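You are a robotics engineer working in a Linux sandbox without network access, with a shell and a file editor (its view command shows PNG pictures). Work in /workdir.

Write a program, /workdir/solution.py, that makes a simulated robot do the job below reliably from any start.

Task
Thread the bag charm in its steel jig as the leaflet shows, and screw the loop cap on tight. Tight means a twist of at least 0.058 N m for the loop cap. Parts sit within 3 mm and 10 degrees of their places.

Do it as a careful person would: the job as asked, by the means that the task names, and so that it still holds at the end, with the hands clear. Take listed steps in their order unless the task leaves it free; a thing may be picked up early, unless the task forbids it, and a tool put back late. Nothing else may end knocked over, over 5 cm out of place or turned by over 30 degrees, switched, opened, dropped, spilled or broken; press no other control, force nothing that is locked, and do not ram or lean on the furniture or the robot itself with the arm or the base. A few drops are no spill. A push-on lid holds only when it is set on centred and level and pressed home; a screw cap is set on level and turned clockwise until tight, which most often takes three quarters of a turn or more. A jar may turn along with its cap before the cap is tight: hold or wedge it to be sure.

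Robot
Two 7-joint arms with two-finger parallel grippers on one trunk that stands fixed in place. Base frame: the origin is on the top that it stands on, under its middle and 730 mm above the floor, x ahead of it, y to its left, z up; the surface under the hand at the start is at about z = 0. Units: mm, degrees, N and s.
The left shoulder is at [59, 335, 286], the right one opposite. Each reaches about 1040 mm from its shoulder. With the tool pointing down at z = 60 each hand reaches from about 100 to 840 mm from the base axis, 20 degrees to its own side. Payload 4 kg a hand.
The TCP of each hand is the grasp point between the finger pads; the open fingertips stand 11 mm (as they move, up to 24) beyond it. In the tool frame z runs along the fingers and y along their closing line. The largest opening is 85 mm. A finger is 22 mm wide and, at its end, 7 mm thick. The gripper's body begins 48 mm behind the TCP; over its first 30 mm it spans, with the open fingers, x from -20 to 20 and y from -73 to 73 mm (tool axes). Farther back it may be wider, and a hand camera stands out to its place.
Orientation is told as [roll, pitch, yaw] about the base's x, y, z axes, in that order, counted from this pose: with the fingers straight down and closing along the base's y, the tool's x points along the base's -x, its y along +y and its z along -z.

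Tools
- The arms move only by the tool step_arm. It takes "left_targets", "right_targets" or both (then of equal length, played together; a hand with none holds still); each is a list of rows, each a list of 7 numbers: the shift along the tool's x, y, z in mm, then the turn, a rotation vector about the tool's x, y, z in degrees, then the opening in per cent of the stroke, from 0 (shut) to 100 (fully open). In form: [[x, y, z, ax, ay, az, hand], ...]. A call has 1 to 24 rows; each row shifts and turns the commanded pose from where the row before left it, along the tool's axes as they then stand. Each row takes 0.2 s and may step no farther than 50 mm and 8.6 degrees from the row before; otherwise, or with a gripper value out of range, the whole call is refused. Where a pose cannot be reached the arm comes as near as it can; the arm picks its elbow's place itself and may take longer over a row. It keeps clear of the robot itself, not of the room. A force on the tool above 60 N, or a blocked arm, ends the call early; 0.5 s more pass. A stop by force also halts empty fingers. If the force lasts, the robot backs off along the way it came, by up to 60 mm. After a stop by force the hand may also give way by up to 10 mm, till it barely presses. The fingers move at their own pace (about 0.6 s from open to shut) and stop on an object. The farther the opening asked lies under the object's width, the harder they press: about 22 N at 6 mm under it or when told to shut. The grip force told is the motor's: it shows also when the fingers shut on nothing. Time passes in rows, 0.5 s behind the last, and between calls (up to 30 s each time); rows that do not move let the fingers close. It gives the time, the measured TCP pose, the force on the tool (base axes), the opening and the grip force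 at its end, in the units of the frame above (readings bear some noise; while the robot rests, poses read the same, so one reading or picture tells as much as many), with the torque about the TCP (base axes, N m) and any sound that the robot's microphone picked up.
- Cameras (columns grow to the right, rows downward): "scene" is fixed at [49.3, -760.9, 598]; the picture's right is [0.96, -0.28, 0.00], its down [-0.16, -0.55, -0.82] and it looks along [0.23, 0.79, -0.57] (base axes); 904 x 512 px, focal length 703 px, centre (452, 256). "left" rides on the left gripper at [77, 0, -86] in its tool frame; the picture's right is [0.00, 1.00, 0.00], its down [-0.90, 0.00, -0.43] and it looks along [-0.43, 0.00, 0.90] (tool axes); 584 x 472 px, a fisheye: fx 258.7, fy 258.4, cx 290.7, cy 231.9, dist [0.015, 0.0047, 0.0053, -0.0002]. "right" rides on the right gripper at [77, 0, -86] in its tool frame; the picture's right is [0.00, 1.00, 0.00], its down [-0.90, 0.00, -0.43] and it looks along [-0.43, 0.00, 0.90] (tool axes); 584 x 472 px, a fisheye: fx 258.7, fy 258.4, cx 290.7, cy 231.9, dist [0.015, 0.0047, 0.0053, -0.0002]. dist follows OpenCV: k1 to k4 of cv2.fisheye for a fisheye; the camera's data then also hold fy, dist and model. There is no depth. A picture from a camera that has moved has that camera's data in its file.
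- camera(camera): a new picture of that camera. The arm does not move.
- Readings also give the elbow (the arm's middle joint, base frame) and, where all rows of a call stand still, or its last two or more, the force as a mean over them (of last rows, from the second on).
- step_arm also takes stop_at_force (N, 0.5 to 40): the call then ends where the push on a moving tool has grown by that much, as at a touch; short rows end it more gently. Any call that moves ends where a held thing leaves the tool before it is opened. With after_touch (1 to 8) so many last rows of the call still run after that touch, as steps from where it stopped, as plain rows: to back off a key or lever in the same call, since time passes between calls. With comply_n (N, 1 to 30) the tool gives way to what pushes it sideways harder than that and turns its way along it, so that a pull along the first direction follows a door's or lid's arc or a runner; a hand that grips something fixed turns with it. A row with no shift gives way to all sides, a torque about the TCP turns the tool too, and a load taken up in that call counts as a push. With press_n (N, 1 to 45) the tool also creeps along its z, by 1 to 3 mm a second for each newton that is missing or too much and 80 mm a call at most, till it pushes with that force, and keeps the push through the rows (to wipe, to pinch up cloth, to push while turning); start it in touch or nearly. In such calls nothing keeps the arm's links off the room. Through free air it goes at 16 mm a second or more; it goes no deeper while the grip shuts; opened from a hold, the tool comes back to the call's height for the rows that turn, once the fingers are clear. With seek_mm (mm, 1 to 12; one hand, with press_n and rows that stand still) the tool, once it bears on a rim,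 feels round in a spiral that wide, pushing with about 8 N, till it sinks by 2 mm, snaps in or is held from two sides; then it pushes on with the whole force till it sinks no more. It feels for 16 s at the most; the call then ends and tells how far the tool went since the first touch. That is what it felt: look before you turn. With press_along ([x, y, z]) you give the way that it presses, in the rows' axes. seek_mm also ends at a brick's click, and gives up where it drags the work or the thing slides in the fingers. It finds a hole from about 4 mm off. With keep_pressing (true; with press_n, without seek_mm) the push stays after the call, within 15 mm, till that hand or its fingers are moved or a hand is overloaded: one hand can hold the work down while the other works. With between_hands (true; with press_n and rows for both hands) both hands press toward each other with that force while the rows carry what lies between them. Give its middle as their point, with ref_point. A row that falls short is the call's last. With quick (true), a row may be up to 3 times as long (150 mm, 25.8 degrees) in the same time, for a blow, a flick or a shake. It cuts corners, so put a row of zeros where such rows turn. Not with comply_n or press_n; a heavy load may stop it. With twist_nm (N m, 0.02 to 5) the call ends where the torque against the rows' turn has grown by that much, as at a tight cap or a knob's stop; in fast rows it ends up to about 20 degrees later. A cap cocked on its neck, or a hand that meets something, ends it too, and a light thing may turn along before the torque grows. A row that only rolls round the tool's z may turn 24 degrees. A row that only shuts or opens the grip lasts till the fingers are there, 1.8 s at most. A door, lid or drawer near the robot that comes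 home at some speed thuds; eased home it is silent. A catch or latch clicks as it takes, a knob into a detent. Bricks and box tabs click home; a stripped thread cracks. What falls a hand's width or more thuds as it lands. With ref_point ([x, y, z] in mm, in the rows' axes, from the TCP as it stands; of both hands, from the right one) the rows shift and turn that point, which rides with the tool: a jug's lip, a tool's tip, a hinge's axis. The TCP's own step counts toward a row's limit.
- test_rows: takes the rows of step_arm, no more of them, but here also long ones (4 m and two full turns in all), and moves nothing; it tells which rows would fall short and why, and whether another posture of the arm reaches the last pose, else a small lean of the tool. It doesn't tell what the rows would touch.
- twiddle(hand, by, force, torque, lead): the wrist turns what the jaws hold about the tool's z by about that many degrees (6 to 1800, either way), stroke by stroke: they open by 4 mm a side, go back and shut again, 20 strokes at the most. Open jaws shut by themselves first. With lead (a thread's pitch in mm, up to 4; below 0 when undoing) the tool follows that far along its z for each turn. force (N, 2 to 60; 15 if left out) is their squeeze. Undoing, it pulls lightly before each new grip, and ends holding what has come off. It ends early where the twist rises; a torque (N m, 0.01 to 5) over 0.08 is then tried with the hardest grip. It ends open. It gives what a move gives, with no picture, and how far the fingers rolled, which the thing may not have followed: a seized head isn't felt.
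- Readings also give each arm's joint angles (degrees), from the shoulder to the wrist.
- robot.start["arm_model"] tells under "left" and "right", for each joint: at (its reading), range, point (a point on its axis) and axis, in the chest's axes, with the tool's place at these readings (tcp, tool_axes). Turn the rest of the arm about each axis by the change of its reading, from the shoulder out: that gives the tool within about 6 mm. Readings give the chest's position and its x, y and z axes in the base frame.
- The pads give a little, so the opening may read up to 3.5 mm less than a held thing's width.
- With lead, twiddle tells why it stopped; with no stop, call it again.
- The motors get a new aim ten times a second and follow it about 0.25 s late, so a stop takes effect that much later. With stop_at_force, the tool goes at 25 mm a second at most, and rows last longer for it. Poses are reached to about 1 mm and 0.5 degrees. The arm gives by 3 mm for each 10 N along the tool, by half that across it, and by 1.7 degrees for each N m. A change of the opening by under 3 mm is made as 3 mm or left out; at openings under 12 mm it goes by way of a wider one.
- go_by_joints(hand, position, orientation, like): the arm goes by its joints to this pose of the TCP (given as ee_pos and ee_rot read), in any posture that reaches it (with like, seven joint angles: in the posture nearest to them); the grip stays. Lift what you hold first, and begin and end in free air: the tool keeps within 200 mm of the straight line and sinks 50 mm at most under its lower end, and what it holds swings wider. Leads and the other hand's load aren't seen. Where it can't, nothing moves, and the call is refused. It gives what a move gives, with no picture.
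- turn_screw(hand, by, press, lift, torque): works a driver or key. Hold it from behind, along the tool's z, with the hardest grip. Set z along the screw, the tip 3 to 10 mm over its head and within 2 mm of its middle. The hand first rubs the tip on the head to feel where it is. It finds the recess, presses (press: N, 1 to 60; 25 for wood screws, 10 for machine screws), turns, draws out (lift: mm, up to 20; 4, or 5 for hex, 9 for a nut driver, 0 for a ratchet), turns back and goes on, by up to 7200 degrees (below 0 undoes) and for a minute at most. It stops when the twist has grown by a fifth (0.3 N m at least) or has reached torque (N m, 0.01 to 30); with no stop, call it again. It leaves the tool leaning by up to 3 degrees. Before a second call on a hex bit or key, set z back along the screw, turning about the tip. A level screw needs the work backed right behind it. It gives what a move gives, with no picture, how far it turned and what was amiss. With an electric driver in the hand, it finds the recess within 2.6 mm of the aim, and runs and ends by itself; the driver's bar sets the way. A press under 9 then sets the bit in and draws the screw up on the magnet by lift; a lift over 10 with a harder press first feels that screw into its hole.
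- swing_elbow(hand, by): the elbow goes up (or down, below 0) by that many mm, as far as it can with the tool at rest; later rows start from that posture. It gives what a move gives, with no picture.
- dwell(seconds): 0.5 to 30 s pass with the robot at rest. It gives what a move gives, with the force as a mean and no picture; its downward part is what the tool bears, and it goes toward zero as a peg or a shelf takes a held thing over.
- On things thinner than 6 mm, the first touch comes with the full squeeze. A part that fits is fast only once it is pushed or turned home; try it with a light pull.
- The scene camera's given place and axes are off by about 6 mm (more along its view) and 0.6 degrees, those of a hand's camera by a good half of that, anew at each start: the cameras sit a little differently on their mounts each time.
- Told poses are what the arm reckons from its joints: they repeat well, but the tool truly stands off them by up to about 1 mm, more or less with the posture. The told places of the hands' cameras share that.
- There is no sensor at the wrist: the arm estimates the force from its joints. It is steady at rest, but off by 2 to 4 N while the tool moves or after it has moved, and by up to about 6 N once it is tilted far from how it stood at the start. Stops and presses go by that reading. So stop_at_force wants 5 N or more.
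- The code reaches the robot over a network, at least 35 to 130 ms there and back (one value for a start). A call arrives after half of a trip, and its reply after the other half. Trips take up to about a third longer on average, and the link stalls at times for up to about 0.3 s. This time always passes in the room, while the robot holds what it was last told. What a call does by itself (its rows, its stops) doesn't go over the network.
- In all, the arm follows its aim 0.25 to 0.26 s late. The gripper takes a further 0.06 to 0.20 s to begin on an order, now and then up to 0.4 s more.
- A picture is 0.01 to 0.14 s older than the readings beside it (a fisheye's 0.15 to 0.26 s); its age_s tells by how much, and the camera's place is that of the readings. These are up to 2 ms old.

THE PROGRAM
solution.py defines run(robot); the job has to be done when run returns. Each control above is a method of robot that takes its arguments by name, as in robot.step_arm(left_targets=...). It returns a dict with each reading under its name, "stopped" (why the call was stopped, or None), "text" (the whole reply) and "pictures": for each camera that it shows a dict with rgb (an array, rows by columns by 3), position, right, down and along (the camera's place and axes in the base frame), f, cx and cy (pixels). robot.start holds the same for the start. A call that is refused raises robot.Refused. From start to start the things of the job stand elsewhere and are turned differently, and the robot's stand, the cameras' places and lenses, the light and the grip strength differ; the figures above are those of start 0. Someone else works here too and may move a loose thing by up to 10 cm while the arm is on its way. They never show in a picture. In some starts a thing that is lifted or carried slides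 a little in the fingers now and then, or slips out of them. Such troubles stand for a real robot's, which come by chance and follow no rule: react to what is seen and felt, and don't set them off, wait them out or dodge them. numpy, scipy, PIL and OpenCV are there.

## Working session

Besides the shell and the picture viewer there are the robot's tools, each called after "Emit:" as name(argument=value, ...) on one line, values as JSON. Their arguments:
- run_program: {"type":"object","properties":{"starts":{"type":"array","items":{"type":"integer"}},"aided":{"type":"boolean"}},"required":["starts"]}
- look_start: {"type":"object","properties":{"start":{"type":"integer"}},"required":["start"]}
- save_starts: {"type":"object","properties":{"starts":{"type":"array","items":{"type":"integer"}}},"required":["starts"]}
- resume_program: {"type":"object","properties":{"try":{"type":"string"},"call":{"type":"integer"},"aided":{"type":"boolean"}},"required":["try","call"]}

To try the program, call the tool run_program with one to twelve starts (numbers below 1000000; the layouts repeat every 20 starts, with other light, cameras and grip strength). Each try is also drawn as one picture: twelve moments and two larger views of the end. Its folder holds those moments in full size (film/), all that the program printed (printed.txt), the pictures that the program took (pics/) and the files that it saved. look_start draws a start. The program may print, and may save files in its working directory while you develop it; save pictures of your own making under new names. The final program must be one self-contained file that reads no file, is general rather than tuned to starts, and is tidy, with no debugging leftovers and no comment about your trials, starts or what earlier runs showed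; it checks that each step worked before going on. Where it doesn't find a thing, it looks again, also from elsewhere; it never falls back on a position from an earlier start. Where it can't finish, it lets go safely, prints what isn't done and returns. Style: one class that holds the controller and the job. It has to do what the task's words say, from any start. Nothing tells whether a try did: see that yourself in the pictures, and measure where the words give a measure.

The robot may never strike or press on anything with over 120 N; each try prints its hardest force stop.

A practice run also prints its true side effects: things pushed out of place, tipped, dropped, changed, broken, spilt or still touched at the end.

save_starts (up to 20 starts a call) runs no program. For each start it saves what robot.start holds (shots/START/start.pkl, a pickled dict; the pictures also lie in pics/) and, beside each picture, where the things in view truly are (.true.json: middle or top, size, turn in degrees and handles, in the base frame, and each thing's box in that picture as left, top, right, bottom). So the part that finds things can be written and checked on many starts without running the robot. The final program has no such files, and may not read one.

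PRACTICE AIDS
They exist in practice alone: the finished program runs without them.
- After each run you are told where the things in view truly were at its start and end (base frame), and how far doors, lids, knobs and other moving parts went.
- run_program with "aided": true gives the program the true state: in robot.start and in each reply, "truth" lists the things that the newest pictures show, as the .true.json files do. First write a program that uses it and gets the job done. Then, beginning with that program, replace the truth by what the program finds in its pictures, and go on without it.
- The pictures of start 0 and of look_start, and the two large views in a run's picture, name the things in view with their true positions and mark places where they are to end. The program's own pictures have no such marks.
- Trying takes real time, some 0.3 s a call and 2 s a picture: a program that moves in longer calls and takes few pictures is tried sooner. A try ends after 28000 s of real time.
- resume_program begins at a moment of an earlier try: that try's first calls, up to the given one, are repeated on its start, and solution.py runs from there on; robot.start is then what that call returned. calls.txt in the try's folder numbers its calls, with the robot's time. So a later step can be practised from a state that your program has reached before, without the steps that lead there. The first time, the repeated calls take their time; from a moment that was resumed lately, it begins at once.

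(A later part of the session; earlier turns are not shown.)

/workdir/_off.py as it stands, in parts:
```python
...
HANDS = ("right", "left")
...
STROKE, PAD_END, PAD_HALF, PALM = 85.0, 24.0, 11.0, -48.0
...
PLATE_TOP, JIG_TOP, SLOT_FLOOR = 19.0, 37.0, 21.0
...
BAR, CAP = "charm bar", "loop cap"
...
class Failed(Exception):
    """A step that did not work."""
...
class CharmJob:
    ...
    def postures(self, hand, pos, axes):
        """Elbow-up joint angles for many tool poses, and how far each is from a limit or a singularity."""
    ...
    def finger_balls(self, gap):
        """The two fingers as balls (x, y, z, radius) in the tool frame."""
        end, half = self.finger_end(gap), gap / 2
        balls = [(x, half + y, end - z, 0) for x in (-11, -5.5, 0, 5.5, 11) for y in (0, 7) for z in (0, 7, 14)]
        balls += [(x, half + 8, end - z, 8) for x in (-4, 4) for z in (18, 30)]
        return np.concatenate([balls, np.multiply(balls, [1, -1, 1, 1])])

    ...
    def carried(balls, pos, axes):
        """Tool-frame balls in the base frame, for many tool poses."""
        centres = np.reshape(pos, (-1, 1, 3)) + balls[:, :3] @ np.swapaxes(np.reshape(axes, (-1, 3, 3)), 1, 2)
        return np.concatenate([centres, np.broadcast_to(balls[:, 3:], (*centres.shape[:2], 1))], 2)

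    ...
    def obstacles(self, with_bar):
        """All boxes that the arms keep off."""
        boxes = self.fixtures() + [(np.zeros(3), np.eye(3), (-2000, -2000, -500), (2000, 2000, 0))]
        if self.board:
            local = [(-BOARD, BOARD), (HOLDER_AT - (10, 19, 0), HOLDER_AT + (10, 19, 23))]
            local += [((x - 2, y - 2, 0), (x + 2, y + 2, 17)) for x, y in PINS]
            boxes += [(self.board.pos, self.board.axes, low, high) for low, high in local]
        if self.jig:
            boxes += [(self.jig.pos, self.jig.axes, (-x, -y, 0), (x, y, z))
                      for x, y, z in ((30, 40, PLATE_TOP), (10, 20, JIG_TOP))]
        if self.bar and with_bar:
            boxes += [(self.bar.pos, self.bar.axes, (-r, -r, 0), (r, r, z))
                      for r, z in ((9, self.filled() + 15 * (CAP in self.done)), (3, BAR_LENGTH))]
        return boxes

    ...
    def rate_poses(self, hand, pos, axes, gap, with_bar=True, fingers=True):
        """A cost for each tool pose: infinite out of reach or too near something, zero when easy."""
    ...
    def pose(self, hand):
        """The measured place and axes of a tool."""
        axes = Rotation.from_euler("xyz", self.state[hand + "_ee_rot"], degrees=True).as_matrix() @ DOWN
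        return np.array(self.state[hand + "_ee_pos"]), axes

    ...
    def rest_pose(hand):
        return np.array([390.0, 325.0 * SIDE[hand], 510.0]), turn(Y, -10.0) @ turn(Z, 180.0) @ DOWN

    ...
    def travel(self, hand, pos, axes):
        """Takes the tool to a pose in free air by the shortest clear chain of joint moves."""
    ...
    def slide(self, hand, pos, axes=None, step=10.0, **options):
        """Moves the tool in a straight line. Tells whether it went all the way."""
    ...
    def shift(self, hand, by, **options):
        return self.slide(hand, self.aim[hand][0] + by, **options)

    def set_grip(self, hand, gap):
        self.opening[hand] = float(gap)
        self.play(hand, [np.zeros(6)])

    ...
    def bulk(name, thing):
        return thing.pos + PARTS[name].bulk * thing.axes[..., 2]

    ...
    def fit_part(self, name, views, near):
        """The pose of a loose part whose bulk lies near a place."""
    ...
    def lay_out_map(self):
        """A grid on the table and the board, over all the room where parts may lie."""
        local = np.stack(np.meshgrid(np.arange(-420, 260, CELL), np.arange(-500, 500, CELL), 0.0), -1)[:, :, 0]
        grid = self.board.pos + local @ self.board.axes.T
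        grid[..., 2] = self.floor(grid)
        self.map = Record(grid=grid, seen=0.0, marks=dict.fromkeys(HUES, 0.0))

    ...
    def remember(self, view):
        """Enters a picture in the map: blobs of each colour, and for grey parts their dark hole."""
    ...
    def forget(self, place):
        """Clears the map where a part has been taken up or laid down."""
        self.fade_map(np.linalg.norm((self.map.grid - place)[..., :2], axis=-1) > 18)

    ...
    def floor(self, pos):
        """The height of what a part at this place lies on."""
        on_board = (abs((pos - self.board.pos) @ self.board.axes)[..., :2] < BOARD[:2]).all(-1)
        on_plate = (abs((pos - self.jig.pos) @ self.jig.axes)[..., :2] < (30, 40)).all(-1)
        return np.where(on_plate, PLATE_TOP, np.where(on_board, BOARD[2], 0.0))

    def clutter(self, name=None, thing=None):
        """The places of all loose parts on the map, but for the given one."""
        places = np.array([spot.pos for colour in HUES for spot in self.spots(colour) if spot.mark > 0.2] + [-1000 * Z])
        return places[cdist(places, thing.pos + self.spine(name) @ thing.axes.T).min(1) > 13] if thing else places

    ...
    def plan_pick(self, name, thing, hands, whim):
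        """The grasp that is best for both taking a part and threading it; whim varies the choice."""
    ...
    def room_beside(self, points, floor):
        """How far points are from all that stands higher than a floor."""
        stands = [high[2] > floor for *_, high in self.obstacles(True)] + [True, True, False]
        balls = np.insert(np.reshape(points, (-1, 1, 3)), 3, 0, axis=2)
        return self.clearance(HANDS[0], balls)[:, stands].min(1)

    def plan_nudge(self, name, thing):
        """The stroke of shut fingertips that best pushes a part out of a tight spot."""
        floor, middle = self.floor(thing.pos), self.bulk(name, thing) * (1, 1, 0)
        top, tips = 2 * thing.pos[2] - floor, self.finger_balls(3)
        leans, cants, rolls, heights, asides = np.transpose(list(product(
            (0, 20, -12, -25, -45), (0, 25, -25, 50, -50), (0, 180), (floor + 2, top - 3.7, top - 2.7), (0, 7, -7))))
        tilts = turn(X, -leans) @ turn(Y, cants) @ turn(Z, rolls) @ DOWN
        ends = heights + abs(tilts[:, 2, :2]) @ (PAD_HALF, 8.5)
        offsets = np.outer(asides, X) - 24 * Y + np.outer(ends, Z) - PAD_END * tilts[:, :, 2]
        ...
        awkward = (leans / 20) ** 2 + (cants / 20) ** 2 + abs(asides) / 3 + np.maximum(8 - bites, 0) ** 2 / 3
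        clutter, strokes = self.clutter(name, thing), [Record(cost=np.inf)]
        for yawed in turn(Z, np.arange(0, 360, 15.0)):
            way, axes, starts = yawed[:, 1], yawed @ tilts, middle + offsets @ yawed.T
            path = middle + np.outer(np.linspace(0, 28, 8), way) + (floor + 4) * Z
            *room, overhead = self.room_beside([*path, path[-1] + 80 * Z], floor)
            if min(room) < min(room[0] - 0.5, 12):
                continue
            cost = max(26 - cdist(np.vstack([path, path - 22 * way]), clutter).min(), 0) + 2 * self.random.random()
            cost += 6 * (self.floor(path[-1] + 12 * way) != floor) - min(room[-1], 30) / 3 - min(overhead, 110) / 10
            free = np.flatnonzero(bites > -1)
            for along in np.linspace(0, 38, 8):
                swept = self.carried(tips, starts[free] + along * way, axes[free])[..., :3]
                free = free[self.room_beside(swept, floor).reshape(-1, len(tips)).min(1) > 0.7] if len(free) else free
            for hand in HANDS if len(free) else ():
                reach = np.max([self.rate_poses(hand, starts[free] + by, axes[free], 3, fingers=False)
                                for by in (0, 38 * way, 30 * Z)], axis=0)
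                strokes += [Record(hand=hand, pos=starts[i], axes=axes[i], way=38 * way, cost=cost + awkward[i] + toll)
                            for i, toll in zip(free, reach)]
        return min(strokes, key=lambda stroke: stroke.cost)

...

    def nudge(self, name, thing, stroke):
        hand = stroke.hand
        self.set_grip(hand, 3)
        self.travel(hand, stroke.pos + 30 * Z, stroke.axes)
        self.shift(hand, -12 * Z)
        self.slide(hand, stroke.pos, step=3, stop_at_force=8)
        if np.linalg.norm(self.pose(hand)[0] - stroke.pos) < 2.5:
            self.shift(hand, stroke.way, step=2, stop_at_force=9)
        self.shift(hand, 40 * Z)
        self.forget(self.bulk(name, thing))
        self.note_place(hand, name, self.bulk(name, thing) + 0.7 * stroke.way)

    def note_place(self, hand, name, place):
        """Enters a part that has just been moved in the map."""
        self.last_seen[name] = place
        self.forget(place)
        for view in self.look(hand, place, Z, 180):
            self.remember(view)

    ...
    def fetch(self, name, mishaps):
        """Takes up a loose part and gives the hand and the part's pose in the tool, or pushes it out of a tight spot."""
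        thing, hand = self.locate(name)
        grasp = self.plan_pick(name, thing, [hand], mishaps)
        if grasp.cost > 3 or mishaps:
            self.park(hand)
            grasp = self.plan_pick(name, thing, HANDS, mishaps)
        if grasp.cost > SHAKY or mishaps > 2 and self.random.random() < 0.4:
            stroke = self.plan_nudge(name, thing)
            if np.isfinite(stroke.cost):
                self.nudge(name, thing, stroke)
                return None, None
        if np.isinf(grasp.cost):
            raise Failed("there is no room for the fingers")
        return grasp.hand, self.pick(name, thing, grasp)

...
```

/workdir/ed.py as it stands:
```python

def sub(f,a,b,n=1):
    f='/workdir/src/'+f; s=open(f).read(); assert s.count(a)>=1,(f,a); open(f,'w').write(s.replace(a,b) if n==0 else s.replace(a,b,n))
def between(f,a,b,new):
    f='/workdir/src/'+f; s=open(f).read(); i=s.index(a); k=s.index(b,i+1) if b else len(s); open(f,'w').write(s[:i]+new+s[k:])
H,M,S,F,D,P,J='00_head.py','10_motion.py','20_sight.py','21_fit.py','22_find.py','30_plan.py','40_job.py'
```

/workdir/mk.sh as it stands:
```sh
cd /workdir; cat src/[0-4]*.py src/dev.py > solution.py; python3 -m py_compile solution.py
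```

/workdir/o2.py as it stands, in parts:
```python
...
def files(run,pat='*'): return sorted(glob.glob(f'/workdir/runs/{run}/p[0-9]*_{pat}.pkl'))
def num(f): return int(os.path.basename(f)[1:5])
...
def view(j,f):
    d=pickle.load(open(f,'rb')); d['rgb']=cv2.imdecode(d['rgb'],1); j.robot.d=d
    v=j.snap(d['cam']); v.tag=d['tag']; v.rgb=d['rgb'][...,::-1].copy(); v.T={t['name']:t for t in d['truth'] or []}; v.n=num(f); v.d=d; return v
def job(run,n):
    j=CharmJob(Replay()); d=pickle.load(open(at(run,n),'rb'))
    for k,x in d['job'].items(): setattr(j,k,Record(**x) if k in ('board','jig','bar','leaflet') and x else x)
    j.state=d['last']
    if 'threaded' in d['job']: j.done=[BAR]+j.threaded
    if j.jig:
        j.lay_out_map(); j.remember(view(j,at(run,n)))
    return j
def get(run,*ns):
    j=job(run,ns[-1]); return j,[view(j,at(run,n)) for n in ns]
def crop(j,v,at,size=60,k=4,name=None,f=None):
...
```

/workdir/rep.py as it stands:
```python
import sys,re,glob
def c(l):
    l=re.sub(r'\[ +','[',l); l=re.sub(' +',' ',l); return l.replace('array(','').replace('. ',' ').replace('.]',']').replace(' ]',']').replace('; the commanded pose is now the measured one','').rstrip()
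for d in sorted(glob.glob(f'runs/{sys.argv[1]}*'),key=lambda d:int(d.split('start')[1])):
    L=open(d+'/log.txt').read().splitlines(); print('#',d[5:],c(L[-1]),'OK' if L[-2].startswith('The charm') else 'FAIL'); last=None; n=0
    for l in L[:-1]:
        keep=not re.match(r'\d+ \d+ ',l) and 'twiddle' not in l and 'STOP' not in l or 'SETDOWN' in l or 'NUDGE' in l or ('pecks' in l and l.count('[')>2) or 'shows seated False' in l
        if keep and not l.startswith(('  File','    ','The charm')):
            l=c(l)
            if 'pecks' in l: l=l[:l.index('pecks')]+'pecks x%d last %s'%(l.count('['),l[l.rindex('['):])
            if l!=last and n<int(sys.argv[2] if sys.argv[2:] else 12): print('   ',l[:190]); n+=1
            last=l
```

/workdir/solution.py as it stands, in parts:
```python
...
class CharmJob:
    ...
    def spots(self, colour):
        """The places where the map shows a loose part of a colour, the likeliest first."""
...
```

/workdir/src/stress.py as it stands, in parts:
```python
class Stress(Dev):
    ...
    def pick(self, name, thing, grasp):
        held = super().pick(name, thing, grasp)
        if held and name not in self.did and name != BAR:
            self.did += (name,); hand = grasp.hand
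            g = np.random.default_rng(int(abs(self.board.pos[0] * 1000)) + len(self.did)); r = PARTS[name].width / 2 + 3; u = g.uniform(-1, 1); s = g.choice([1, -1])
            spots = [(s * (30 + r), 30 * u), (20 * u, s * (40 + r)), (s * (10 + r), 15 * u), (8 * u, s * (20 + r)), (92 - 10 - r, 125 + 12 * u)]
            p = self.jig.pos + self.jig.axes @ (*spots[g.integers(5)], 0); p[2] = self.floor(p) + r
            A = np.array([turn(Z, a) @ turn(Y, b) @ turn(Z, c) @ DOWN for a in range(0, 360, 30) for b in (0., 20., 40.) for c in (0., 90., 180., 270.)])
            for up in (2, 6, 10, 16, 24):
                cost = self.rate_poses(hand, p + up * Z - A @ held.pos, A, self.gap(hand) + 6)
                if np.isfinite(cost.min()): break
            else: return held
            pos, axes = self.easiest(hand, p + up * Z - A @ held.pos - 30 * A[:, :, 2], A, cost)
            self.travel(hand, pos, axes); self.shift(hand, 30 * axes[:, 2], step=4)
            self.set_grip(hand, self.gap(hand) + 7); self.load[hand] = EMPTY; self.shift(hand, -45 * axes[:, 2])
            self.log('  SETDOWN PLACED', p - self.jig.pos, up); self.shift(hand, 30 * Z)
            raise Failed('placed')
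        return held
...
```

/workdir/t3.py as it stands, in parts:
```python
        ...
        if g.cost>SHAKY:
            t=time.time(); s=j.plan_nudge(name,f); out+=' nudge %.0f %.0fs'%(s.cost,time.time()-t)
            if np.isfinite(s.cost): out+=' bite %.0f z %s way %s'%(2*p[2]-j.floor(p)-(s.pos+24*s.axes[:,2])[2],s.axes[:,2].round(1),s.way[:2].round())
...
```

```bash
cd /workdir; python3 rep.py 038 60 | grep -v ": placed"
```

```text
# 038_start54 1368 3182 END cpu 322 FAIL
    58 122 SETDOWN ([253., 10., 72]), 'T yaw -30 tilt 0') [-0.1 0.1 -1]
    63 135 shows seated False col 0.00 [183.7 41.9 84.5] m 0.12 tilt 0 yaw 0 err [-69.3 31.9 12.5] T yaw -30 tilt 0
    66 138 shows seated False col 0.00 [184.5 42 84.4] m 0.24 tilt 4 yaw 0 err [-68.5 32 12.4] T yaw -30 tilt 0
    69 144 shows seated False col 0.00 [183.1 41.3 84.5] m 0.10 tilt 0 yaw 0 err [-69.9 31.3 12.5] T yaw -30 tilt 0
    charm bar: it is not in its place
     REFUSED 126 stand 140 column 258 79 other 222 left [9 44 -3 124 -58 48 -15] [41 49 0 86 -29 86 152]
    charm bar: the part has slipped from the fingers
    charm bar: it does not stand in its holder
    221 518 SETDOWN ([290., -242., 5]), 'T yaw 30 tilt 93') [0.1 -0.1 -1]
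    286 678 SETDOWN PLACED [-41.9 -18.3 21] 6
    410 970 SETDOWN PLACED [-20 -12.4 29] 16
     HEARD 496 thud
    copper cube: the part has slipped from the fingers
    592 1379 SETDOWN PLACED [17.9 -49.9 19] 2
    655 1530 SETDOWN ([369., 131., 7]), 'T yaw 110 tilt 180') [0 0.1 -1]
    683 1590 SETDOWN ([362., 118., 7]), 'T yaw 90 tilt 180') [0.1 -0 -1]
    713 1652 SETDOWN ([391., 118., 7]), 'T yaw 87 tilt 90') [0.1 -0 -1]
    788 1827 SETDOWN PLACED [69.5 116.5 22] 2
    881 2045 SETDOWN PLACED [41.5 23.8 20.5] 2
    974 2242 SETDOWN PLACED [13.9 -50.1 19] 2
    1029 2380 NUDGE [199 -13.1 16] ([202., -19., 16]), 'T yaw 29 tilt 89')
    1053 2434 NUDGE [198.8 -13.5 16] ([202., -19., 16]), 'T yaw 29 tilt 89')
    1077 2490 NUDGE [198.7 -13 16] ([202., -19., 16]), 'T yaw 29 tilt 89')
    1102 2548 NUDGE [198.7 -13 16] ([202., -19., 16]), 'T yaw 29 tilt 89')
    1126 2606 NUDGE [199 -13.2 16] ([202., -19., 16]), 'T yaw 29 tilt 89')
    1149 2663 NUDGE [199 -13 16] ([202., -19., 16]), 'T yaw 29 tilt 89')
    1173 2722 NUDGE [198.9 -13.1 16] ([202., -19., 16]), 'T yaw 29 tilt 89')
    1197 2779 NUDGE [198.9 -13.2 16] ([202., -19., 16]), 'T yaw 29 tilt 89')
    1221 2837 NUDGE [199 -13.2 16] ([202., -19., 16]), 'T yaw 29 tilt 89')
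    1245 2890 NUDGE [199 -13.2 16] ([202., -19., 16]), 'T yaw 29 tilt 89')
    1271 2949 NUDGE [198.9 -13.5 16] ([203., -19., 16]), 'T yaw 28 tilt 90')
    1294 3008 NUDGE [199.5 -13.2 16] ([203., -19., 16]), 'T yaw 28 tilt 90')
    1317 3064 NUDGE [199.6 -13.1 16] ([203., -19., 16]), 'T yaw 28 tilt 90')
    1341 3120 NUDGE [199.7 -13.1 16] ([203., -19., 16]), 'T yaw 28 tilt 90')
    1365 3176 NUDGE [199.5 -13.2 16] ([203., -19., 16]), 'T yaw 28 tilt 90')
    Not done: the loop cap could not be threaded In place: charm bar, wooden bead, aluminium cube, copper cube, brass cube, pink bead, teal bead.
# 038_start58 1148 2857 END cpu 263 FAIL
    94 207 SETDOWN PLACED [-22 -4.1 31] 2
    201 500 NUDGE [210.9 -64 30.4] ([217., -32., 29]), 'T yaw -139 tilt 0')
    269 645 SETDOWN PLACED [-20.1 11.9 29] 6
    326 804 NUDGE [190.9 -40 16] ([195., -8., 16]), 'T yaw 168 tilt 180')
    388 943 SETDOWN PLACED [71.7 120 19] 6
    439 1066 NUDGE [309.1 61.5 16] ([316., 28., 16]), 'T yaw -60 tilt 0')
    512 1242 SETDOWN PLACED [-40 10 19] 6
    568 1400 NUDGE [196.3 -57.9 16] ([197., -84., 16]), 'T yaw -90 tilt 0')
    brass cube: the part has slipped from the fingers
     HEARD 664 thud
    670 1668 shows seated False col 0.00 [236.2 -59.2 108] m 0.48 tilt 0 yaw -22 err [-167.8 -48.2 101] T yaw 178 tilt 90
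    673 1673 shows seated False col 0.00 [229.6 -59.2 107.8] m 0.46 tilt 0 yaw 7 err [-174.4 -48.2 100.8] T yaw 178 tilt 90
    676 1679 shows seated False col 0.00 [235.5 -58.8 108] m 0.53 tilt 0 yaw 27 err [-168.5 -47.8 101] T yaw 178 tilt 90
    brass cube: it is not in its place
    725 1823 NUDGE [403.6 -11 7] ([393., -46., 7]), 'T yaw -4 tilt 90')
    818 2060 SETDOWN PLACED [-23 14.8 32] 2
    teal bead: the part has slipped from the fingers
    967 2426 SETDOWN PLACED [-4.7 -31.5 30.5] 6
    1070 2683 SETDOWN PLACED [72.3 130.9 19] 2
     REFUSED 1119 stand 169 column 288 79 other 253 left [47 30 0 123 0 27 -46] [26 36 0 107 -58 65 138]
    Not done: enough In place: charm bar, wooden bead, aluminium cube, copper cube, brass cube, pink bead, teal bead, loop cap.
# 038_start62 778 1864 END cpu 164 FAIL
    81 204 SETDOWN PLACED [69.5 128.4 21] 2
    133 344 NUDGE [356.9 218.1 18.9] ([331., 188., 18]), 'T yaw -44 tilt 65')
    195 465 SETDOWN PLACED [-1.5 -50 19] 2
    251 621 NUDGE [285.2 38.9 16] ([320., 44., 16]), 'T yaw -2 tilt 0')
    311 739 SETDOWN PLACED [3.1 50 19] 2
    407 975 SETDOWN PLACED [71.9 132.6 19] 2
    520 1243 SETDOWN PLACED [69 130.8 22] 2
    609 1466 SETDOWN PLACED [70.4 125.3 20.5] 2
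    699 1677 SETDOWN PLACED [72 127.7 19] 2
     REFUSED 749 stand 259 column 442 79 other 390 left [20 27 -0 130 -0 22 -22] [1 32 0 113 -49 69 146]
    Not done: enough In place: charm bar, wooden bead, aluminium cube, copper cube, brass cube, pink bead, teal bead, loop cap.
```

```bash
cd /workdir; sed -n '/== loop cap/,$p' runs/038_start54/log.txt | grep -v "fit brass" | cut -c1-220 | sed -n '1,24p'; sed -n '1017,1030p;1042,1053p' runs/038_start54/calls.txt | tr '\n' ';'; grep "bar tip" runs/038_start54/log.txt | cut -c1-140; cat > t2.py <<'E'
from o2 import *
def parked(j):
    for h in HANDS:
        pos,axes=j.rest_pose(h); j.state[h+'_joint angles']=j.postures(h,pos,axes)[0][0]; j.state[h+'_ee_pos']=pos
R='038_start54'
ns=[num(f) for f in files(R,'look_closely') if 1000<num(f)<1029]
j,V=get(R,*ns); j.lay_out_map()
for f in files(R):
    if 974<=num(f)<=1020: j.remember(view(j,f))
f=j.fit_part(CAP,V,np.array((199,-13,16.))); print(f.pos,f.axes[:,2],j.jig,j.clutter(CAP,f)); parked(j)
print(j.plan_pick(CAP,f,HANDS,0))
for i in range(3):
    s=j.plan_nudge(CAP,f); print(s.cost,*( (s.hand,s.pos+24*s.axes[:,2],s.axes[:,2],s.axes[:,1],s.way) if np.isfinite(s.cost) else ()))
cv2.imwrite('/tmp/a.png',np.hstack([crop(j,v,f.pos,140,3) for v in V]))
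E
python3 t2.py
```

```text
950 2198 == loop cap
959 2215   fit loop cap [953, 956, 959] [335.8 220.8   7. ] m 1.60 tilt 89 yaw -171 err [-0.2  0.8  0.1] T yaw 10 tilt 90
959 2215   shows locate True col 0.81 
959 2215   plan 7.6 left seat [ 7.1  0.  20.1] z [-0.1  0.7 -0.7] gap 20.0 0.4s
960 2221   plan 7.6 left seat [ 7.1  0.  20.1] z [-0.1  0.7 -0.7] gap 20.0 0.5s
965 2228   hover [335.9 221.3   7. ] m 1.47 tilt 89 yaw -170 err [-0.1  1.4  0.1] T yaw 10 tilt 90
974 2242   SETDOWN PLACED [ 13.9 -50.1  19. ] 2
loop cap: placed
1018 2356   fit loop cap [1010, 1014, 1018] [199.  -13.1  16. ] m 2.27 tilt 88 yaw 29 err [-0.1  0.6  0.2] T yaw 29 tilt 89
1018 2356   shows locate True col 0.70 
1018 2356   plan 278.9 right seat [ 0.7  0.  30.7] z [-0.3  0.6 -0.7] gap 30.0 0.4s
1019 2362   plan 274.3 left seat [ 0.7  0.  30.7] z [-0.3  0.6 -0.7] gap 30.0 0.4s
1029 2380   NUDGE [199.  -13.1  16. ] (array([202., -19.,  16.]), 'T yaw 29 tilt 89')
1042 2410   fit loop cap [1034, 1038, 1042] [198.8 -13.5  16. ] m 2.22 tilt 88 yaw 31 err [-0.2  0.4  0.2] T yaw 29 tilt 89
1042 2410   shows locate True col 0.63 
1042 2410   plan 280.2 right seat [ 0.7  0.  30.7] z [-0.4  0.6 -0.7] gap 30.0 0.4s
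1043 2416   plan 272.8 left seat [ 2.4  0.  24.4] z [-0.3  0.4 -0.9] gap 20.0 0.4s
1053 2434   NUDGE [198.8 -13.5  16. ] (array([202., -19.,  16.]), 'T yaw 29 tilt 89')
1066 2466   fit loop cap [1058, 1062, 1066] [198.7 -13.   16. ] m 2.22 tilt 89 yaw -151 err [-0.4  0.8  0.1] T yaw 29 tilt 89
1066 2466   shows locate True col 0.73 
1066 2466   plan 276.9 right seat [-1.4  0.  28.6] z [-0.3  0.6 -0.7] gap 30.0 0.4s
1067 2473   plan 271.0 left seat [-1.4  0.  28.6] z [-0.3  0.6 -0.7] gap 30.0 0.4s
1077 2490   NUDGE [198.7 -13.   16. ] (array([202., -19.,  16.]), 'T yaw 29 tilt 89')
1091 2524   fit loop cap [1082, 1087, 1091] [198.7 -13.   16. ] m 2.30 tilt 89 yaw 30 err [-0.3  0.8  0.1] T yaw 29 tilt 89
1017 2355.8 s dwell;1018 2355.8 s camera;1019 2361.6 s go_by_joints;1020 2365.0 s step_arm;1021 2369.2 s go_by_joints;1022 2370.2 s step_arm;1023 2371.9 s step_arm;1024 2373.2 s step_arm;1025 2374.7 s go_by_joints;1026 2377.5 s go_by_joints;1027 2378.8 s step_arm;1028 2379.9 s dwell;1029 2379.9 s camera;1030 2383.9 s go_by_joints;1042 2410.4 s camera;1043 2416.5 s go_by_joints;1044 2419.5 s step_arm;1045 2423.3 s go_by_joints;1046 2424.3 s step_arm;1047 2426.0 s step_arm;1048 2427.3 s step_arm;1049 2428.8 s go_by_joints;1050 2431.5 s go_by_joints;1051 2432.8 s step_arm;1052 2433.9 s dwell;1053 2433.9 s camera;40 97   bar tip [-0.3 -2.1] m 1.00 jig [185.7  41.8] -0.1 1.25 [278. 166.  72.] T yaw -90 tilt 0
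165 377   bar tip [-1. -5.] m 0.38 jig [185.7  41.9] -0.0 1.24 [295.   8.  13.] T yaw -100 tilt 95
345 804   bar tip [-3.2 -0.3] m 1.54 jig [185.6  41. ] -0.0 1.62 [184.  41.  84.] T yaw 90 tilt 2
468 1095   bar tip [ 0.  -0.5] m 1.39 jig [185.6  41.3] 0.1 1.58 [186.  41.  84.] T yaw 90 tilt 0
552 1282   bar tip [-0.5 -1.1] m 1.45 jig [185.7  41.3] 0.2 1.57 [186.  41.  84.] T yaw 90 tilt 0
752 1740   bar tip [-3.4 -0.5] m 1.41 jig [185.4  41.2] -0.2 1.23 [184.  41.  84.] T yaw 90 tilt 2
846 1969   bar tip [-4.7 -0.3] m 1.44 jig [185.4  41.3] -0.1 1.50 [184.  41.  84.] T yaw 90 tilt 2
938 2175   bar tip [-7.8 -5.1] m 1.14 jig [185.9  42. ] -0.5 1.16 [181.  37.  84.] T yaw 87 tilt 2
[198.96 -13.3   16.  ] [ 0.5  -0.87  0.04] namespace(pos=array([183.58,  37.99,   0.  ]), axes=array([[ 1.  ,  0.05,  0.  ],
       [-0.05,  1.  ,  0.  ],
       [ 0.  ,  0.  ,  1.  ]]), mark=np.float64(1.1050666328766734)) [[  206.21  -112.3     17.  ]
 [  146.06   -52.46    17.  ]
 [   -0.      -0.   -1000.  ]]
namespace(pos=array([204.03, -22.08,  38.28]), axes=array([[ 0.43, -0.87, -0.25],
       [-0.75, -0.5 ,  0.43],
       [-0.5 ,  0.  , -0.87]]), seat=array([ 2.37,  0.  , 24.37]), cost=np.float64(233.78948239208322), width=14.0, gap=20.0, hand='left')
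-12.666650128517347 left [177.28  -9.69  15.65] [ 0.11  0.41 -0.91] [-0.97  0.26  0.  ] [36.71 -9.84  0.  ]
-11.192481466322532 left [177.28  -9.69  15.65] [ 0.11  0.41 -0.91] [-0.97  0.26  0.  ] [36.71 -9.84  0.  ]
-11.364505667972933 left [177.28  -9.69  15.65] [ 0.11  0.41 -0.91] [-0.97  0.26  0.  ] [36.71 -9.84  0.  ]
```

View /tmp/a.png

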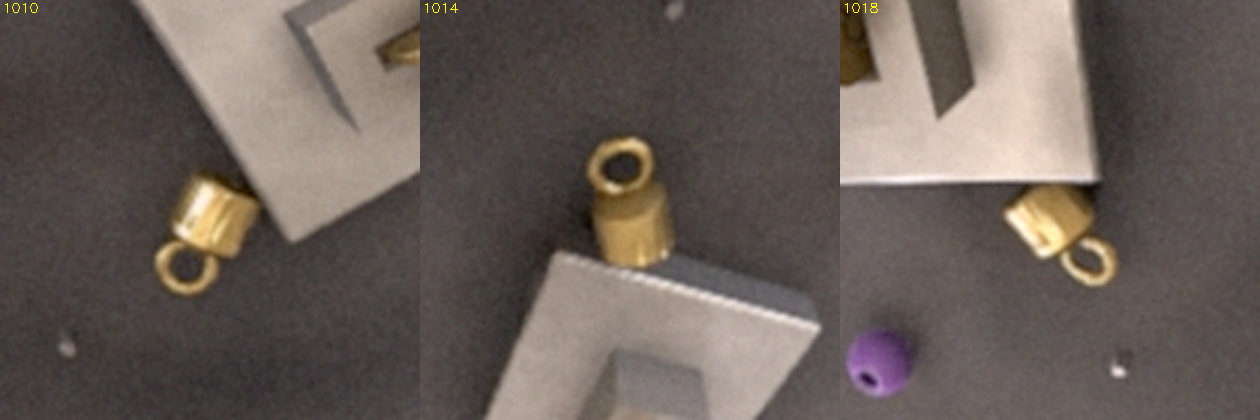

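```bash
cd /workdir && sed -n '/== teal/,/== loop/p' runs/038_start54/log.txt | cut -c1-200; sed -n '1,22p' runs/038_start54/log.txt | cut -c1-200; echo; sed -n '/^568 /,/== pink/p' runs/038_start58/log.txt | grep -v "fit loop" | cut -c1-200
```

```text
855 1992 == teal bead
867 2019   fit teal bead [859, 863, 867] [217.7 -55.   16.5] m 2.61 tilt 0 yaw -3 err [-0.3  0.  -0.5] T yaw -131 tilt 0
867 2019   shows locate True col 0.86 
867 2019   plan 0.4 right seat [ 0.  0. 18.] z [ 0.  0. -1.] gap 33.0 1.7s
872 2031   hover [218.  -54.9  16.5] m 2.38 tilt 0 yaw -4 err [ 0.   0.1 -0.5] T yaw -131 tilt 0
881 2045   SETDOWN PLACED [41.5 23.8 20.5] 2
teal bead: placed
921 2140   fit teal bead [914, 917, 921] [226.1  66.1  16.5] m 2.48 tilt 180 yaw 152 err [ 0.1  0.1 -0.5] T yaw -140 tilt 0
921 2140   shows locate True col 0.85 
921 2140   plan 5.3 left seat [ 6.4  0.  21.4] z [-0.5 -0.  -0.9] gap 33.0 2.1s
922 2152   plan 4.5 left seat [ 6.4  0.  21.4] z [-0.5 -0.  -0.9] gap 33.0 1.8s
926 2159   hover [225.9  66.1  16.5] m 2.14 tilt 180 yaw 152 err [-0.1  0.1 -0.5] T yaw -140 tilt 0
938 2175   bar tip [-7.8 -5.1] m 1.14 jig [185.9  42. ] -0.5 1.16 [181.  37.  84.] T yaw 87 tilt 2
938 2175   held [ 6.5  0.  22.8] -> [ 6.2  0.  22.6] turn [ 2.7  0.2 -1.2] m 2.50 true [ 6.9  0.7 22. ] T yaw 86 tilt 6
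940 2182   pecks [  0.7   0.2 -11.6]
947 2194   shows seated True col 0.85 [179.9  39.  132.5] m 1.02 tilt 0 yaw -7 err [-0.1  2.   0.5] T yaw 86 tilt 2
950 2198   shows seated True col 0.86 [180.8  41.6 132.5] m 1.07 tilt 0 yaw 1 err [0.8 4.6 0.5] T yaw 86 tilt 2
950 2198 == loop cap
32 83 survey board [205.8  41.7   0. ] jig [185.7  41.8   0. ] 1.25 [array([205.6,  41.2]), array([206. ,  42.2])]
32 83 == charm bar
40 97   bar tip [-0.3 -2.1] m 1.00 jig [185.7  41.8] -0.1 1.25 [278. 166.  72.] T yaw -90 tilt 0
50 110   held [-0.3 -0.  58. ] -> [ 6.8 -0.  60.9] turn [-0.  -0.1 -0. ] m 0.97 true [-0.5  0.  72.8] T yaw -90 tilt 1
50 110   pecks
58 122   SETDOWN (array([253.,  10.,  72.]), 'T yaw -30 tilt 0') [-0.1  0.1 -1. ]
63 135   shows seated False col 0.00 [183.7  41.9  84.5] m 0.12 tilt 0 yaw 0 err [-69.3  31.9  12.5] T yaw -30 tilt 0
66 138   shows seated False col 0.00 [184.5  42.   84.4] m 0.24 tilt 4 yaw 0 err [-68.5  32.   12.4] T yaw -30 tilt 0
69 144   shows seated False col 0.00 [183.1  41.3  84.5] m 0.10 tilt 0 yaw 0 err [-69.9  31.3  12.5] T yaw -30 tilt 0
charm bar: it is not in its place
117 264   fit charm bar [110, 114, 117] [288.5  68.4  14.3] m 2.07 tilt 93 yaw -118 err [0.5 0.4 0.3] T yaw -32 tilt 93
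117 264   fit brass cube [110, 114, 117] [265.7  31.9  16. ] m 0.66 tilt 180 yaw 81 err [ -45.3 -123.1    0. ] T yaw 136 tilt 0
117 264   fit loop cap [110, 114, 117] [267.5  25.9  16. ] m 0.87 tilt 90 yaw -19 err [ -71.4 -193.8    9. ] T yaw 10 tilt 90
117 264   shows locate True col 0.99 
117 264   plan 40.6 left seat [ 9.4  0.  22.4] z [-0.4 -0.6 -0.7] gap 19.2 0.5s
118 274   plan 39.8 left seat [ 9.4  0.  22.4] z [-0.4 -0.6 -0.7] gap 19.2 0.3s
122 281   hover [288.5  68.3  14.3] m 1.92 tilt 93 yaw -118 err [0.5 0.3 0.3] T yaw -32 tilt 93
   REFUSED 126 stand 140 column 258 79 other 222 left [  9.  44.  -3. 124. -58.  48. -15.] [ 41.  49.   0.  86. -29.  86. 152.]
   STOP 127 go_by_joints stopped (left hand): the held thing left the tool; the commanded pose is now the measured one
127 290   pecks
charm bar: the part has slipped from the fingers
165 377   bar tip [-1. -5.] m 0.38 jig [185.7  41.9] -0.0 1.24 [295.   8.  13.] T yaw -100 tilt 95

568 1400   NUDGE [196.3 -57.9  16. ] (array([197., -84.,  16.]), 'T yaw -90 tilt 0')
581 1445   fit brass cube [573, 577, 581] [ 104.2 -178.7    7. ] m 0.81 tilt 90 yaw -39 err [-92.8 -94.7  -9. ] T yaw -90 tilt 0
581 1445   shows locate True col 0.81 
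594 1477   fit brass cube [585, 590, 594] [197.  -84.4  16. ] m 2.08 tilt 0 yaw -1 err [ 0.  -0.4  0. ] T yaw -90 tilt 0
594 1477   shows locate True col 0.58 
594 1477   plan 4.0 right seat [ 7.   0.  18.5] z [-0. -0. -1.] gap 30.0 0.2s
595 1485   plan 3.1 left seat [ 7.   0.  18.5] z [-0. -0. -1.] gap 30.0 0.3s
600 1494   hover [197.1 -84.7  16. ] m 1.87 tilt 0 yaw -0 err [ 0.1 -0.7  0. ] T yaw -90 tilt 0
   STOP 604 step_arm stopped in row 4 (left hand): the held thing left the tool; the commanded pose is now the measured one
brass cube: the part has slipped from the fingers
647 1619   fit brass cube [639, 643, 647] [189.9 -78.   16. ] m 2.14 tilt 0 yaw 91 err [-0.1 -0.   0. ] T yaw -89 tilt 0
647 1619   shows locate True col 0.64 
647 1619   plan 4.2 right seat [ 0.   0.  18.5] z [ 0.  0. -1.] gap 30.0 0.3s
648 1629   plan 3.0 left seat [ 0.   0.  18.5] z [ 0.  0. -1.] gap 30.0 0.4s
653 1639   hover [190.1 -78.7  16. ] m 2.09 tilt 0 yaw 91 err [ 0.1 -0.7  0. ] T yaw -89 tilt 0
   STOP 664 go_by_joints stopped (left hand): the held thing left the tool; the commanded pose is now the measured one
   HEARD 664 thud
664 1656   pecks
670 1668   shows seated False col 0.00 [236.2 -59.2 108. ] m 0.48 tilt 0 yaw -22 err [-167.8  -48.2  101. ] T yaw 178 tilt 90
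673 1673   shows seated False col 0.00 [229.6 -59.2 107.8] m 0.46 tilt 0 yaw 7 err [-174.4  -48.2  100.8] T yaw 178 tilt 90
676 1679   shows seated False col 0.00 [235.5 -58.8 108. ] m 0.53 tilt 0 yaw 27 err [-168.5  -47.8  101. ] T yaw 178 tilt 90
brass cube: it is not in its place
713 1784   fit brass cube [706, 710, 713] [403.6 -11.    7. ] m 1.78 tilt 90 yaw 88 err [-0.4 -0.   0. ] T yaw 178 tilt 90
713 1784   shows locate True col 0.87 
713 1784   plan 11.3 right seat [-5.7  0.  20.7] z [ 0.5 -0.  -0.9] gap 20.0 0.3s
715 1793   plan 11.1 right seat [-5.7  0.  20.7] z [ 0.5 -0.  -0.9] gap 30.0 0.5s
725 1823   NUDGE [403.6 -11.    7. ] (array([393., -46.,   7.]), 'T yaw -4 tilt 90')
762 1929   fit brass cube [754, 758, 762] [392.1 -45.6   7. ] m 1.79 tilt 90 yaw 43 err [-0.9  0.4  0. ] T yaw -4 tilt 90
762 1929   shows locate True col 0.69 
762 1929   plan 10.6 right seat [-7.1  0.  20.1] z [ 0.7 -0.2 -0.7] gap 30.0 0.4s
763 1936   plan 10.8 right seat [-7.1  0.  20.1] z [ 0.7 -0.2 -0.7] gap 30.0 0.4s
768 1948   hover [391.9 -45.3   7. ] m 1.65 tilt 90 yaw 43 err [-1.1  0.7  0. ] T yaw -4 tilt 90
781 1969   bar tip [-4.5  0.1] m 1.29 jig [235.3 -59.2] 0.1 1.21 [234. -59.  84.] T yaw -90 tilt 2
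781 1969   held [-7.2 -0.  19.7] -> [-6.6 -0.  20.1] turn [0.  2.9 0. ] m 2.07 true [-7.2 -0.  19.9] T yaw -180 tilt 0
783 1976   pecks [ -0.2  -0.2 -11. ]
791 1995   shows seated True col 0.92 [235.2 -59.2 108. ] m 1.33 tilt 0 yaw 1 err [-0.8 -0.2 -0. ] T yaw -180 tilt 1
791 1995 == pink bead
```

```bash
cd /workdir && cat > t1.py <<'E'
from ed import *
sub(M,'''        balls = [(x, half + y, end - z, 0) for x in (-11, -5.5, 0, 5.5, 11) for y in (0, 7) for z in (0, 7, 14)]
''','''        rim = [*product(np.linspace(-PAD_HALF, PAD_HALF, 9), [0]), *product((-PAD_HALF, PAD_HALF), (3, 6, 9, 13))]
        balls = [(x, half + y, end - z, 0) for x, z in rim for y in (0, 7)]
''')
sub(M,'((30, 40, PLATE_TOP), (10, 20, JIG_TOP))','((31, 41, PLATE_TOP), (11, 21, JIG_TOP))')
between(P,'            cost = max(26 - cdist','        return min(strokes','''            cost = awkward + max(26 - cdist(np.vstack([path, path - 22 * way]), clutter).min(), 0)
            cost += 6 * (self.floor(path[-1] + 12 * way) != floor) - min(room[-1], 30) / 3 - min(overhead, 110) / 10
            cost += (1 + 4 * whim) * self.random.random()
            swept = self.carried(tips, starts, axes)[..., :3]
            free = np.min([self.room_beside(swept + along * way, floor).reshape(len(axes), -1)
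                           for along in np.linspace(0, 38, 6)], axis=(0, 2))
            cost += 3 * np.maximum(2.5 - free, 0)
            for hand in HANDS:
                good = np.flatnonzero((free > 0.8) & (bites > -1))
                reach = np.max([self.rate_poses(hand, starts[good] + by, axes[good], 3, fingers=False)
                                for by in (0, 38 * way, 30 * Z)], axis=0)
                strokes += [Record(hand=hand, pos=starts[i], axes=axes[i], way=38 * way, cost=total)
                            for i, total in zip(good, cost[good] + reach)]
''')
sub(P,'def plan_nudge(self, name, thing):','def plan_nudge(self, name, thing, whim):')
sub(J,'self.plan_nudge(name, thing)','self.plan_nudge(name, thing, mishaps)')
between(J,'    def nudge','    def note_place','''    def nudge(self, name, thing, stroke):
        hand = stroke.hand
        self.set_grip(hand, 3)
        self.travel(hand, stroke.pos + 30 * Z, stroke.axes)
        self.shift(hand, -12 * Z)
        if not self.slide(hand, stroke.pos, step=3, stop_at_force=8):
            self.shift(hand, 1.5 * Z)
        if np.linalg.norm(self.pose(hand)[0] - stroke.pos) > 3.5:
            raise Failed("something is in the way of the fingers")
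        self.shift(hand, stroke.way, step=2, stop_at_force=9)
        self.shift(hand, 40 * Z)
        self.forget(self.bulk(name, thing))
        self.note_place(hand, name, self.bulk(name, thing) + 0.7 * stroke.way)

''')
E
python3 t1.py; sed -i 's/plan_nudge(CAP,f)/plan_nudge(CAP,f,0)/' t2.py; sed -i 's/plan_nudge(name,f)/plan_nudge(name,f,0)/' t3.py; python3 t2.py | tail -3
(python3 t3.py 036_start52 0 > /tmp/o1 &  python3 t3.py 036_start54 1 > /tmp/o2; wait); paste -d'|' /tmp/o1 /tmp/o2 | sed 's/way \[[^]]*\]//g'
```

```text
-6.6620429760770605 right [175.47 -16.45  13.91] [-0.33  0.09 -0.94] [ 0.91 -0.24 -0.34] [36.71 -9.84  0.  ]
-6.901505535957803 right [225.45 -16.45  14.59] [-0.41 -0.11 -0.91] [-0.88 -0.23  0.42] [-36.71  -9.84   0.  ]
-6.418774866335057 left [224.46 -15.9   15.65] [ 0.    0.42 -0.91] [-1.  0.  0.] [-38.   0.   0.]
[236.49  91.34   0.  ]|[185.93  41.69   0.  ]
loop cap -x up0 grasp inf nudge -6 10s bite 9 z [ 0.   0.3 -0.9] |loop cap -x up0 grasp inf nudge -0 10s bite 10 z [ 0.   0.2 -1. ] 
loop cap on+x up0 grasp inf nudge 6 10s bite 7 z [-0.4  0.  -0.9] |loop cap on+x up0 grasp inf nudge 6 9s bite 7 z [-0.4  0.  -0.9] 
loop cap on-x up0 grasp inf nudge 5 10s bite 7 z [ 0.4 -0.  -0.9] |loop cap on-x up0 grasp inf nudge 24 10s bite 4 z [ 0.4 -0.4 -0.8] 
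loop cap on+y up0 grasp 252 nudge 3 10s bite 7 z [ 0.1 -0.4 -0.9] |loop cap on+y up0 grasp 249 nudge 2 10s bite 7 z [ 0.3 -0.3 -0.9] 
loop cap h-x up0 grasp 247 nudge -11 10s bite 12 z [ 0.  0. -1.] |loop cap h-x up0 grasp 19
loop cap h+x up1 grasp 1|loop cap h+x up0 grasp 21
brass cube -x up1 grasp 244 nudge 0 10s bite 8 z [ 0.   0.4 -0.9] |brass cube -x up-1 grasp inf nudge -0 9s bite 8 z [-0.  -0.4 -0.9] 
brass cube on+x up0 grasp inf nudge 4 10s bite 7 z [-0.4  0.  -0.9] |brass cube on+x up1 grasp 254 nudge 5 9s bite 7 z [-0.4  0.  -0.9] 
brass cube on-x up-1 grasp inf nudge 5 10s bite 7 z [ 0.4 -0.  -0.9] |brass cube on-x up-1 grasp inf nudge 23 10s bite 4 z [ 0.4 -0.4 -0.8] 
brass cube on+y up1 grasp inf nudge 5 10s bite 7 z [-0.  -0.4 -0.9] |brass cube on+y up0 grasp 255 nudge 3 10s bite 7 z [-0.  -0.4 -0.9] 
brass cube h-x up0 grasp inf nudge -11 10s bite 12 z [ 0.  0. -1.] |brass cube h-x up0 grasp 257 nudge -9 10s bite 12 z [ 0.  0. -1.] 
brass cube h+x up-1 grasp inf nudge -9 10s bite 12 z [ 0.  0. -1.] |brass cube h+x up0 grasp inf nudge -12 10s bite 12 z [ 0.  0. -1.] 
teal bead -x up-0 grasp 238 nudge -3 10s bite 10 z [ 0.4  0.  -0.9] |teal bead -x up1 grasp inf nudge -1 9s bite 10 z [ 0.  -0.3 -0.9] 
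teal bead on+x up0 grasp 252 nudge 0 10s bite 10 z [-0.4  0.  -0.9] |teal bead on+x up1 grasp 238 nudge 0 9s bite 8 z [-0.4  0.1 -0.9] 
teal bead on-x up0 grasp inf nudge 0 9s bite 10 z [ 0.4 -0.  -0.9] |teal bead on-x up-0 grasp inf nudge 10 10s bite 8 z [ 0.4 -0.3 -0.9] 
teal bead on+y up-1 grasp 238 nudge 2 8s bite 8 z [-0.  -0.4 -0.9] |teal bead on+y up1 grasp 238 nudge 2 10s bite 8 z [-0.  -0.4 -0.9] 
teal bead h-x up0 grasp inf nudge -9 9s bite 15 z [ 0.  0. -1.] |teal bead h-x up-1 grasp 1
teal bead h+x up-1 grasp 1|teal bead h+x up-1 grasp 1
pink bead -x up0 grasp 8|pink bead -x up0 grasp inf nudge -3 10s bite 15 z [ 0.  -0.3 -0.9] 
pink bead on+x up0 grasp inf nudge 1 9s bite 13 z [-0.4  0.  -0.9] |pink bead on+x up1 grasp 243 nudge 20 9s bite 3 z [-0.4  0.  -0.9] 
pink bead on-x up0 grasp 252 nudge 1 9s bite 13 z [ 0.4  0.  -0.9] |pink bead on-x up0 grasp inf nudge 1 10s bite 12 z [ 0.4 -0.2 -0.9] 
pink bead on+y up0 grasp 238 nudge -1 8s bite 13 z [-0.1 -0.4 -0.9] |pink bead on+y up0 grasp 236 nudge -1 10s bite 13 z [-0.1 -0.4 -0.9] 
pink bead h-x up0 grasp inf nudge -12 5s bite 4 z [ 0.  0. -1.] |pink bead h-x up0 grasp 19
pink bead h+x up-1 grasp 1|pink bead h+x up-1 grasp 1
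```

```bash
cd /workdir && cat > t1.py <<'E'
from o2 import *
j=job('036_start52',300); print(j.rate_poses('left',np.zeros((0,3)),np.zeros((0,3,3)),3))
E
python3 t1.py; python3 - <<'E'
s=open('/workdir/src/stress.py').read()
s=s.replace("            p = self.jig.pos + self.jig.axes @ (*spots[g.integers(5)], 0); p[2] = self.floor(p) + r\n","            p = self.jig.pos + self.jig.axes @ (*spots[g.integers(4)], 0); p[2] = self.floor(p) + r\n            if g.random() < 0.45: p = self.jig.pos + (*g.normal(0, 35, 2), 185)\n")
open('/workdir/src/stress.py','w').write(s)
E
sh mk.sh; cat src/stress.py >> solution.py; rm -rf runs/018_*/p0*.pkl runs/019_*/p0*.pkl
```

```text
[]
```

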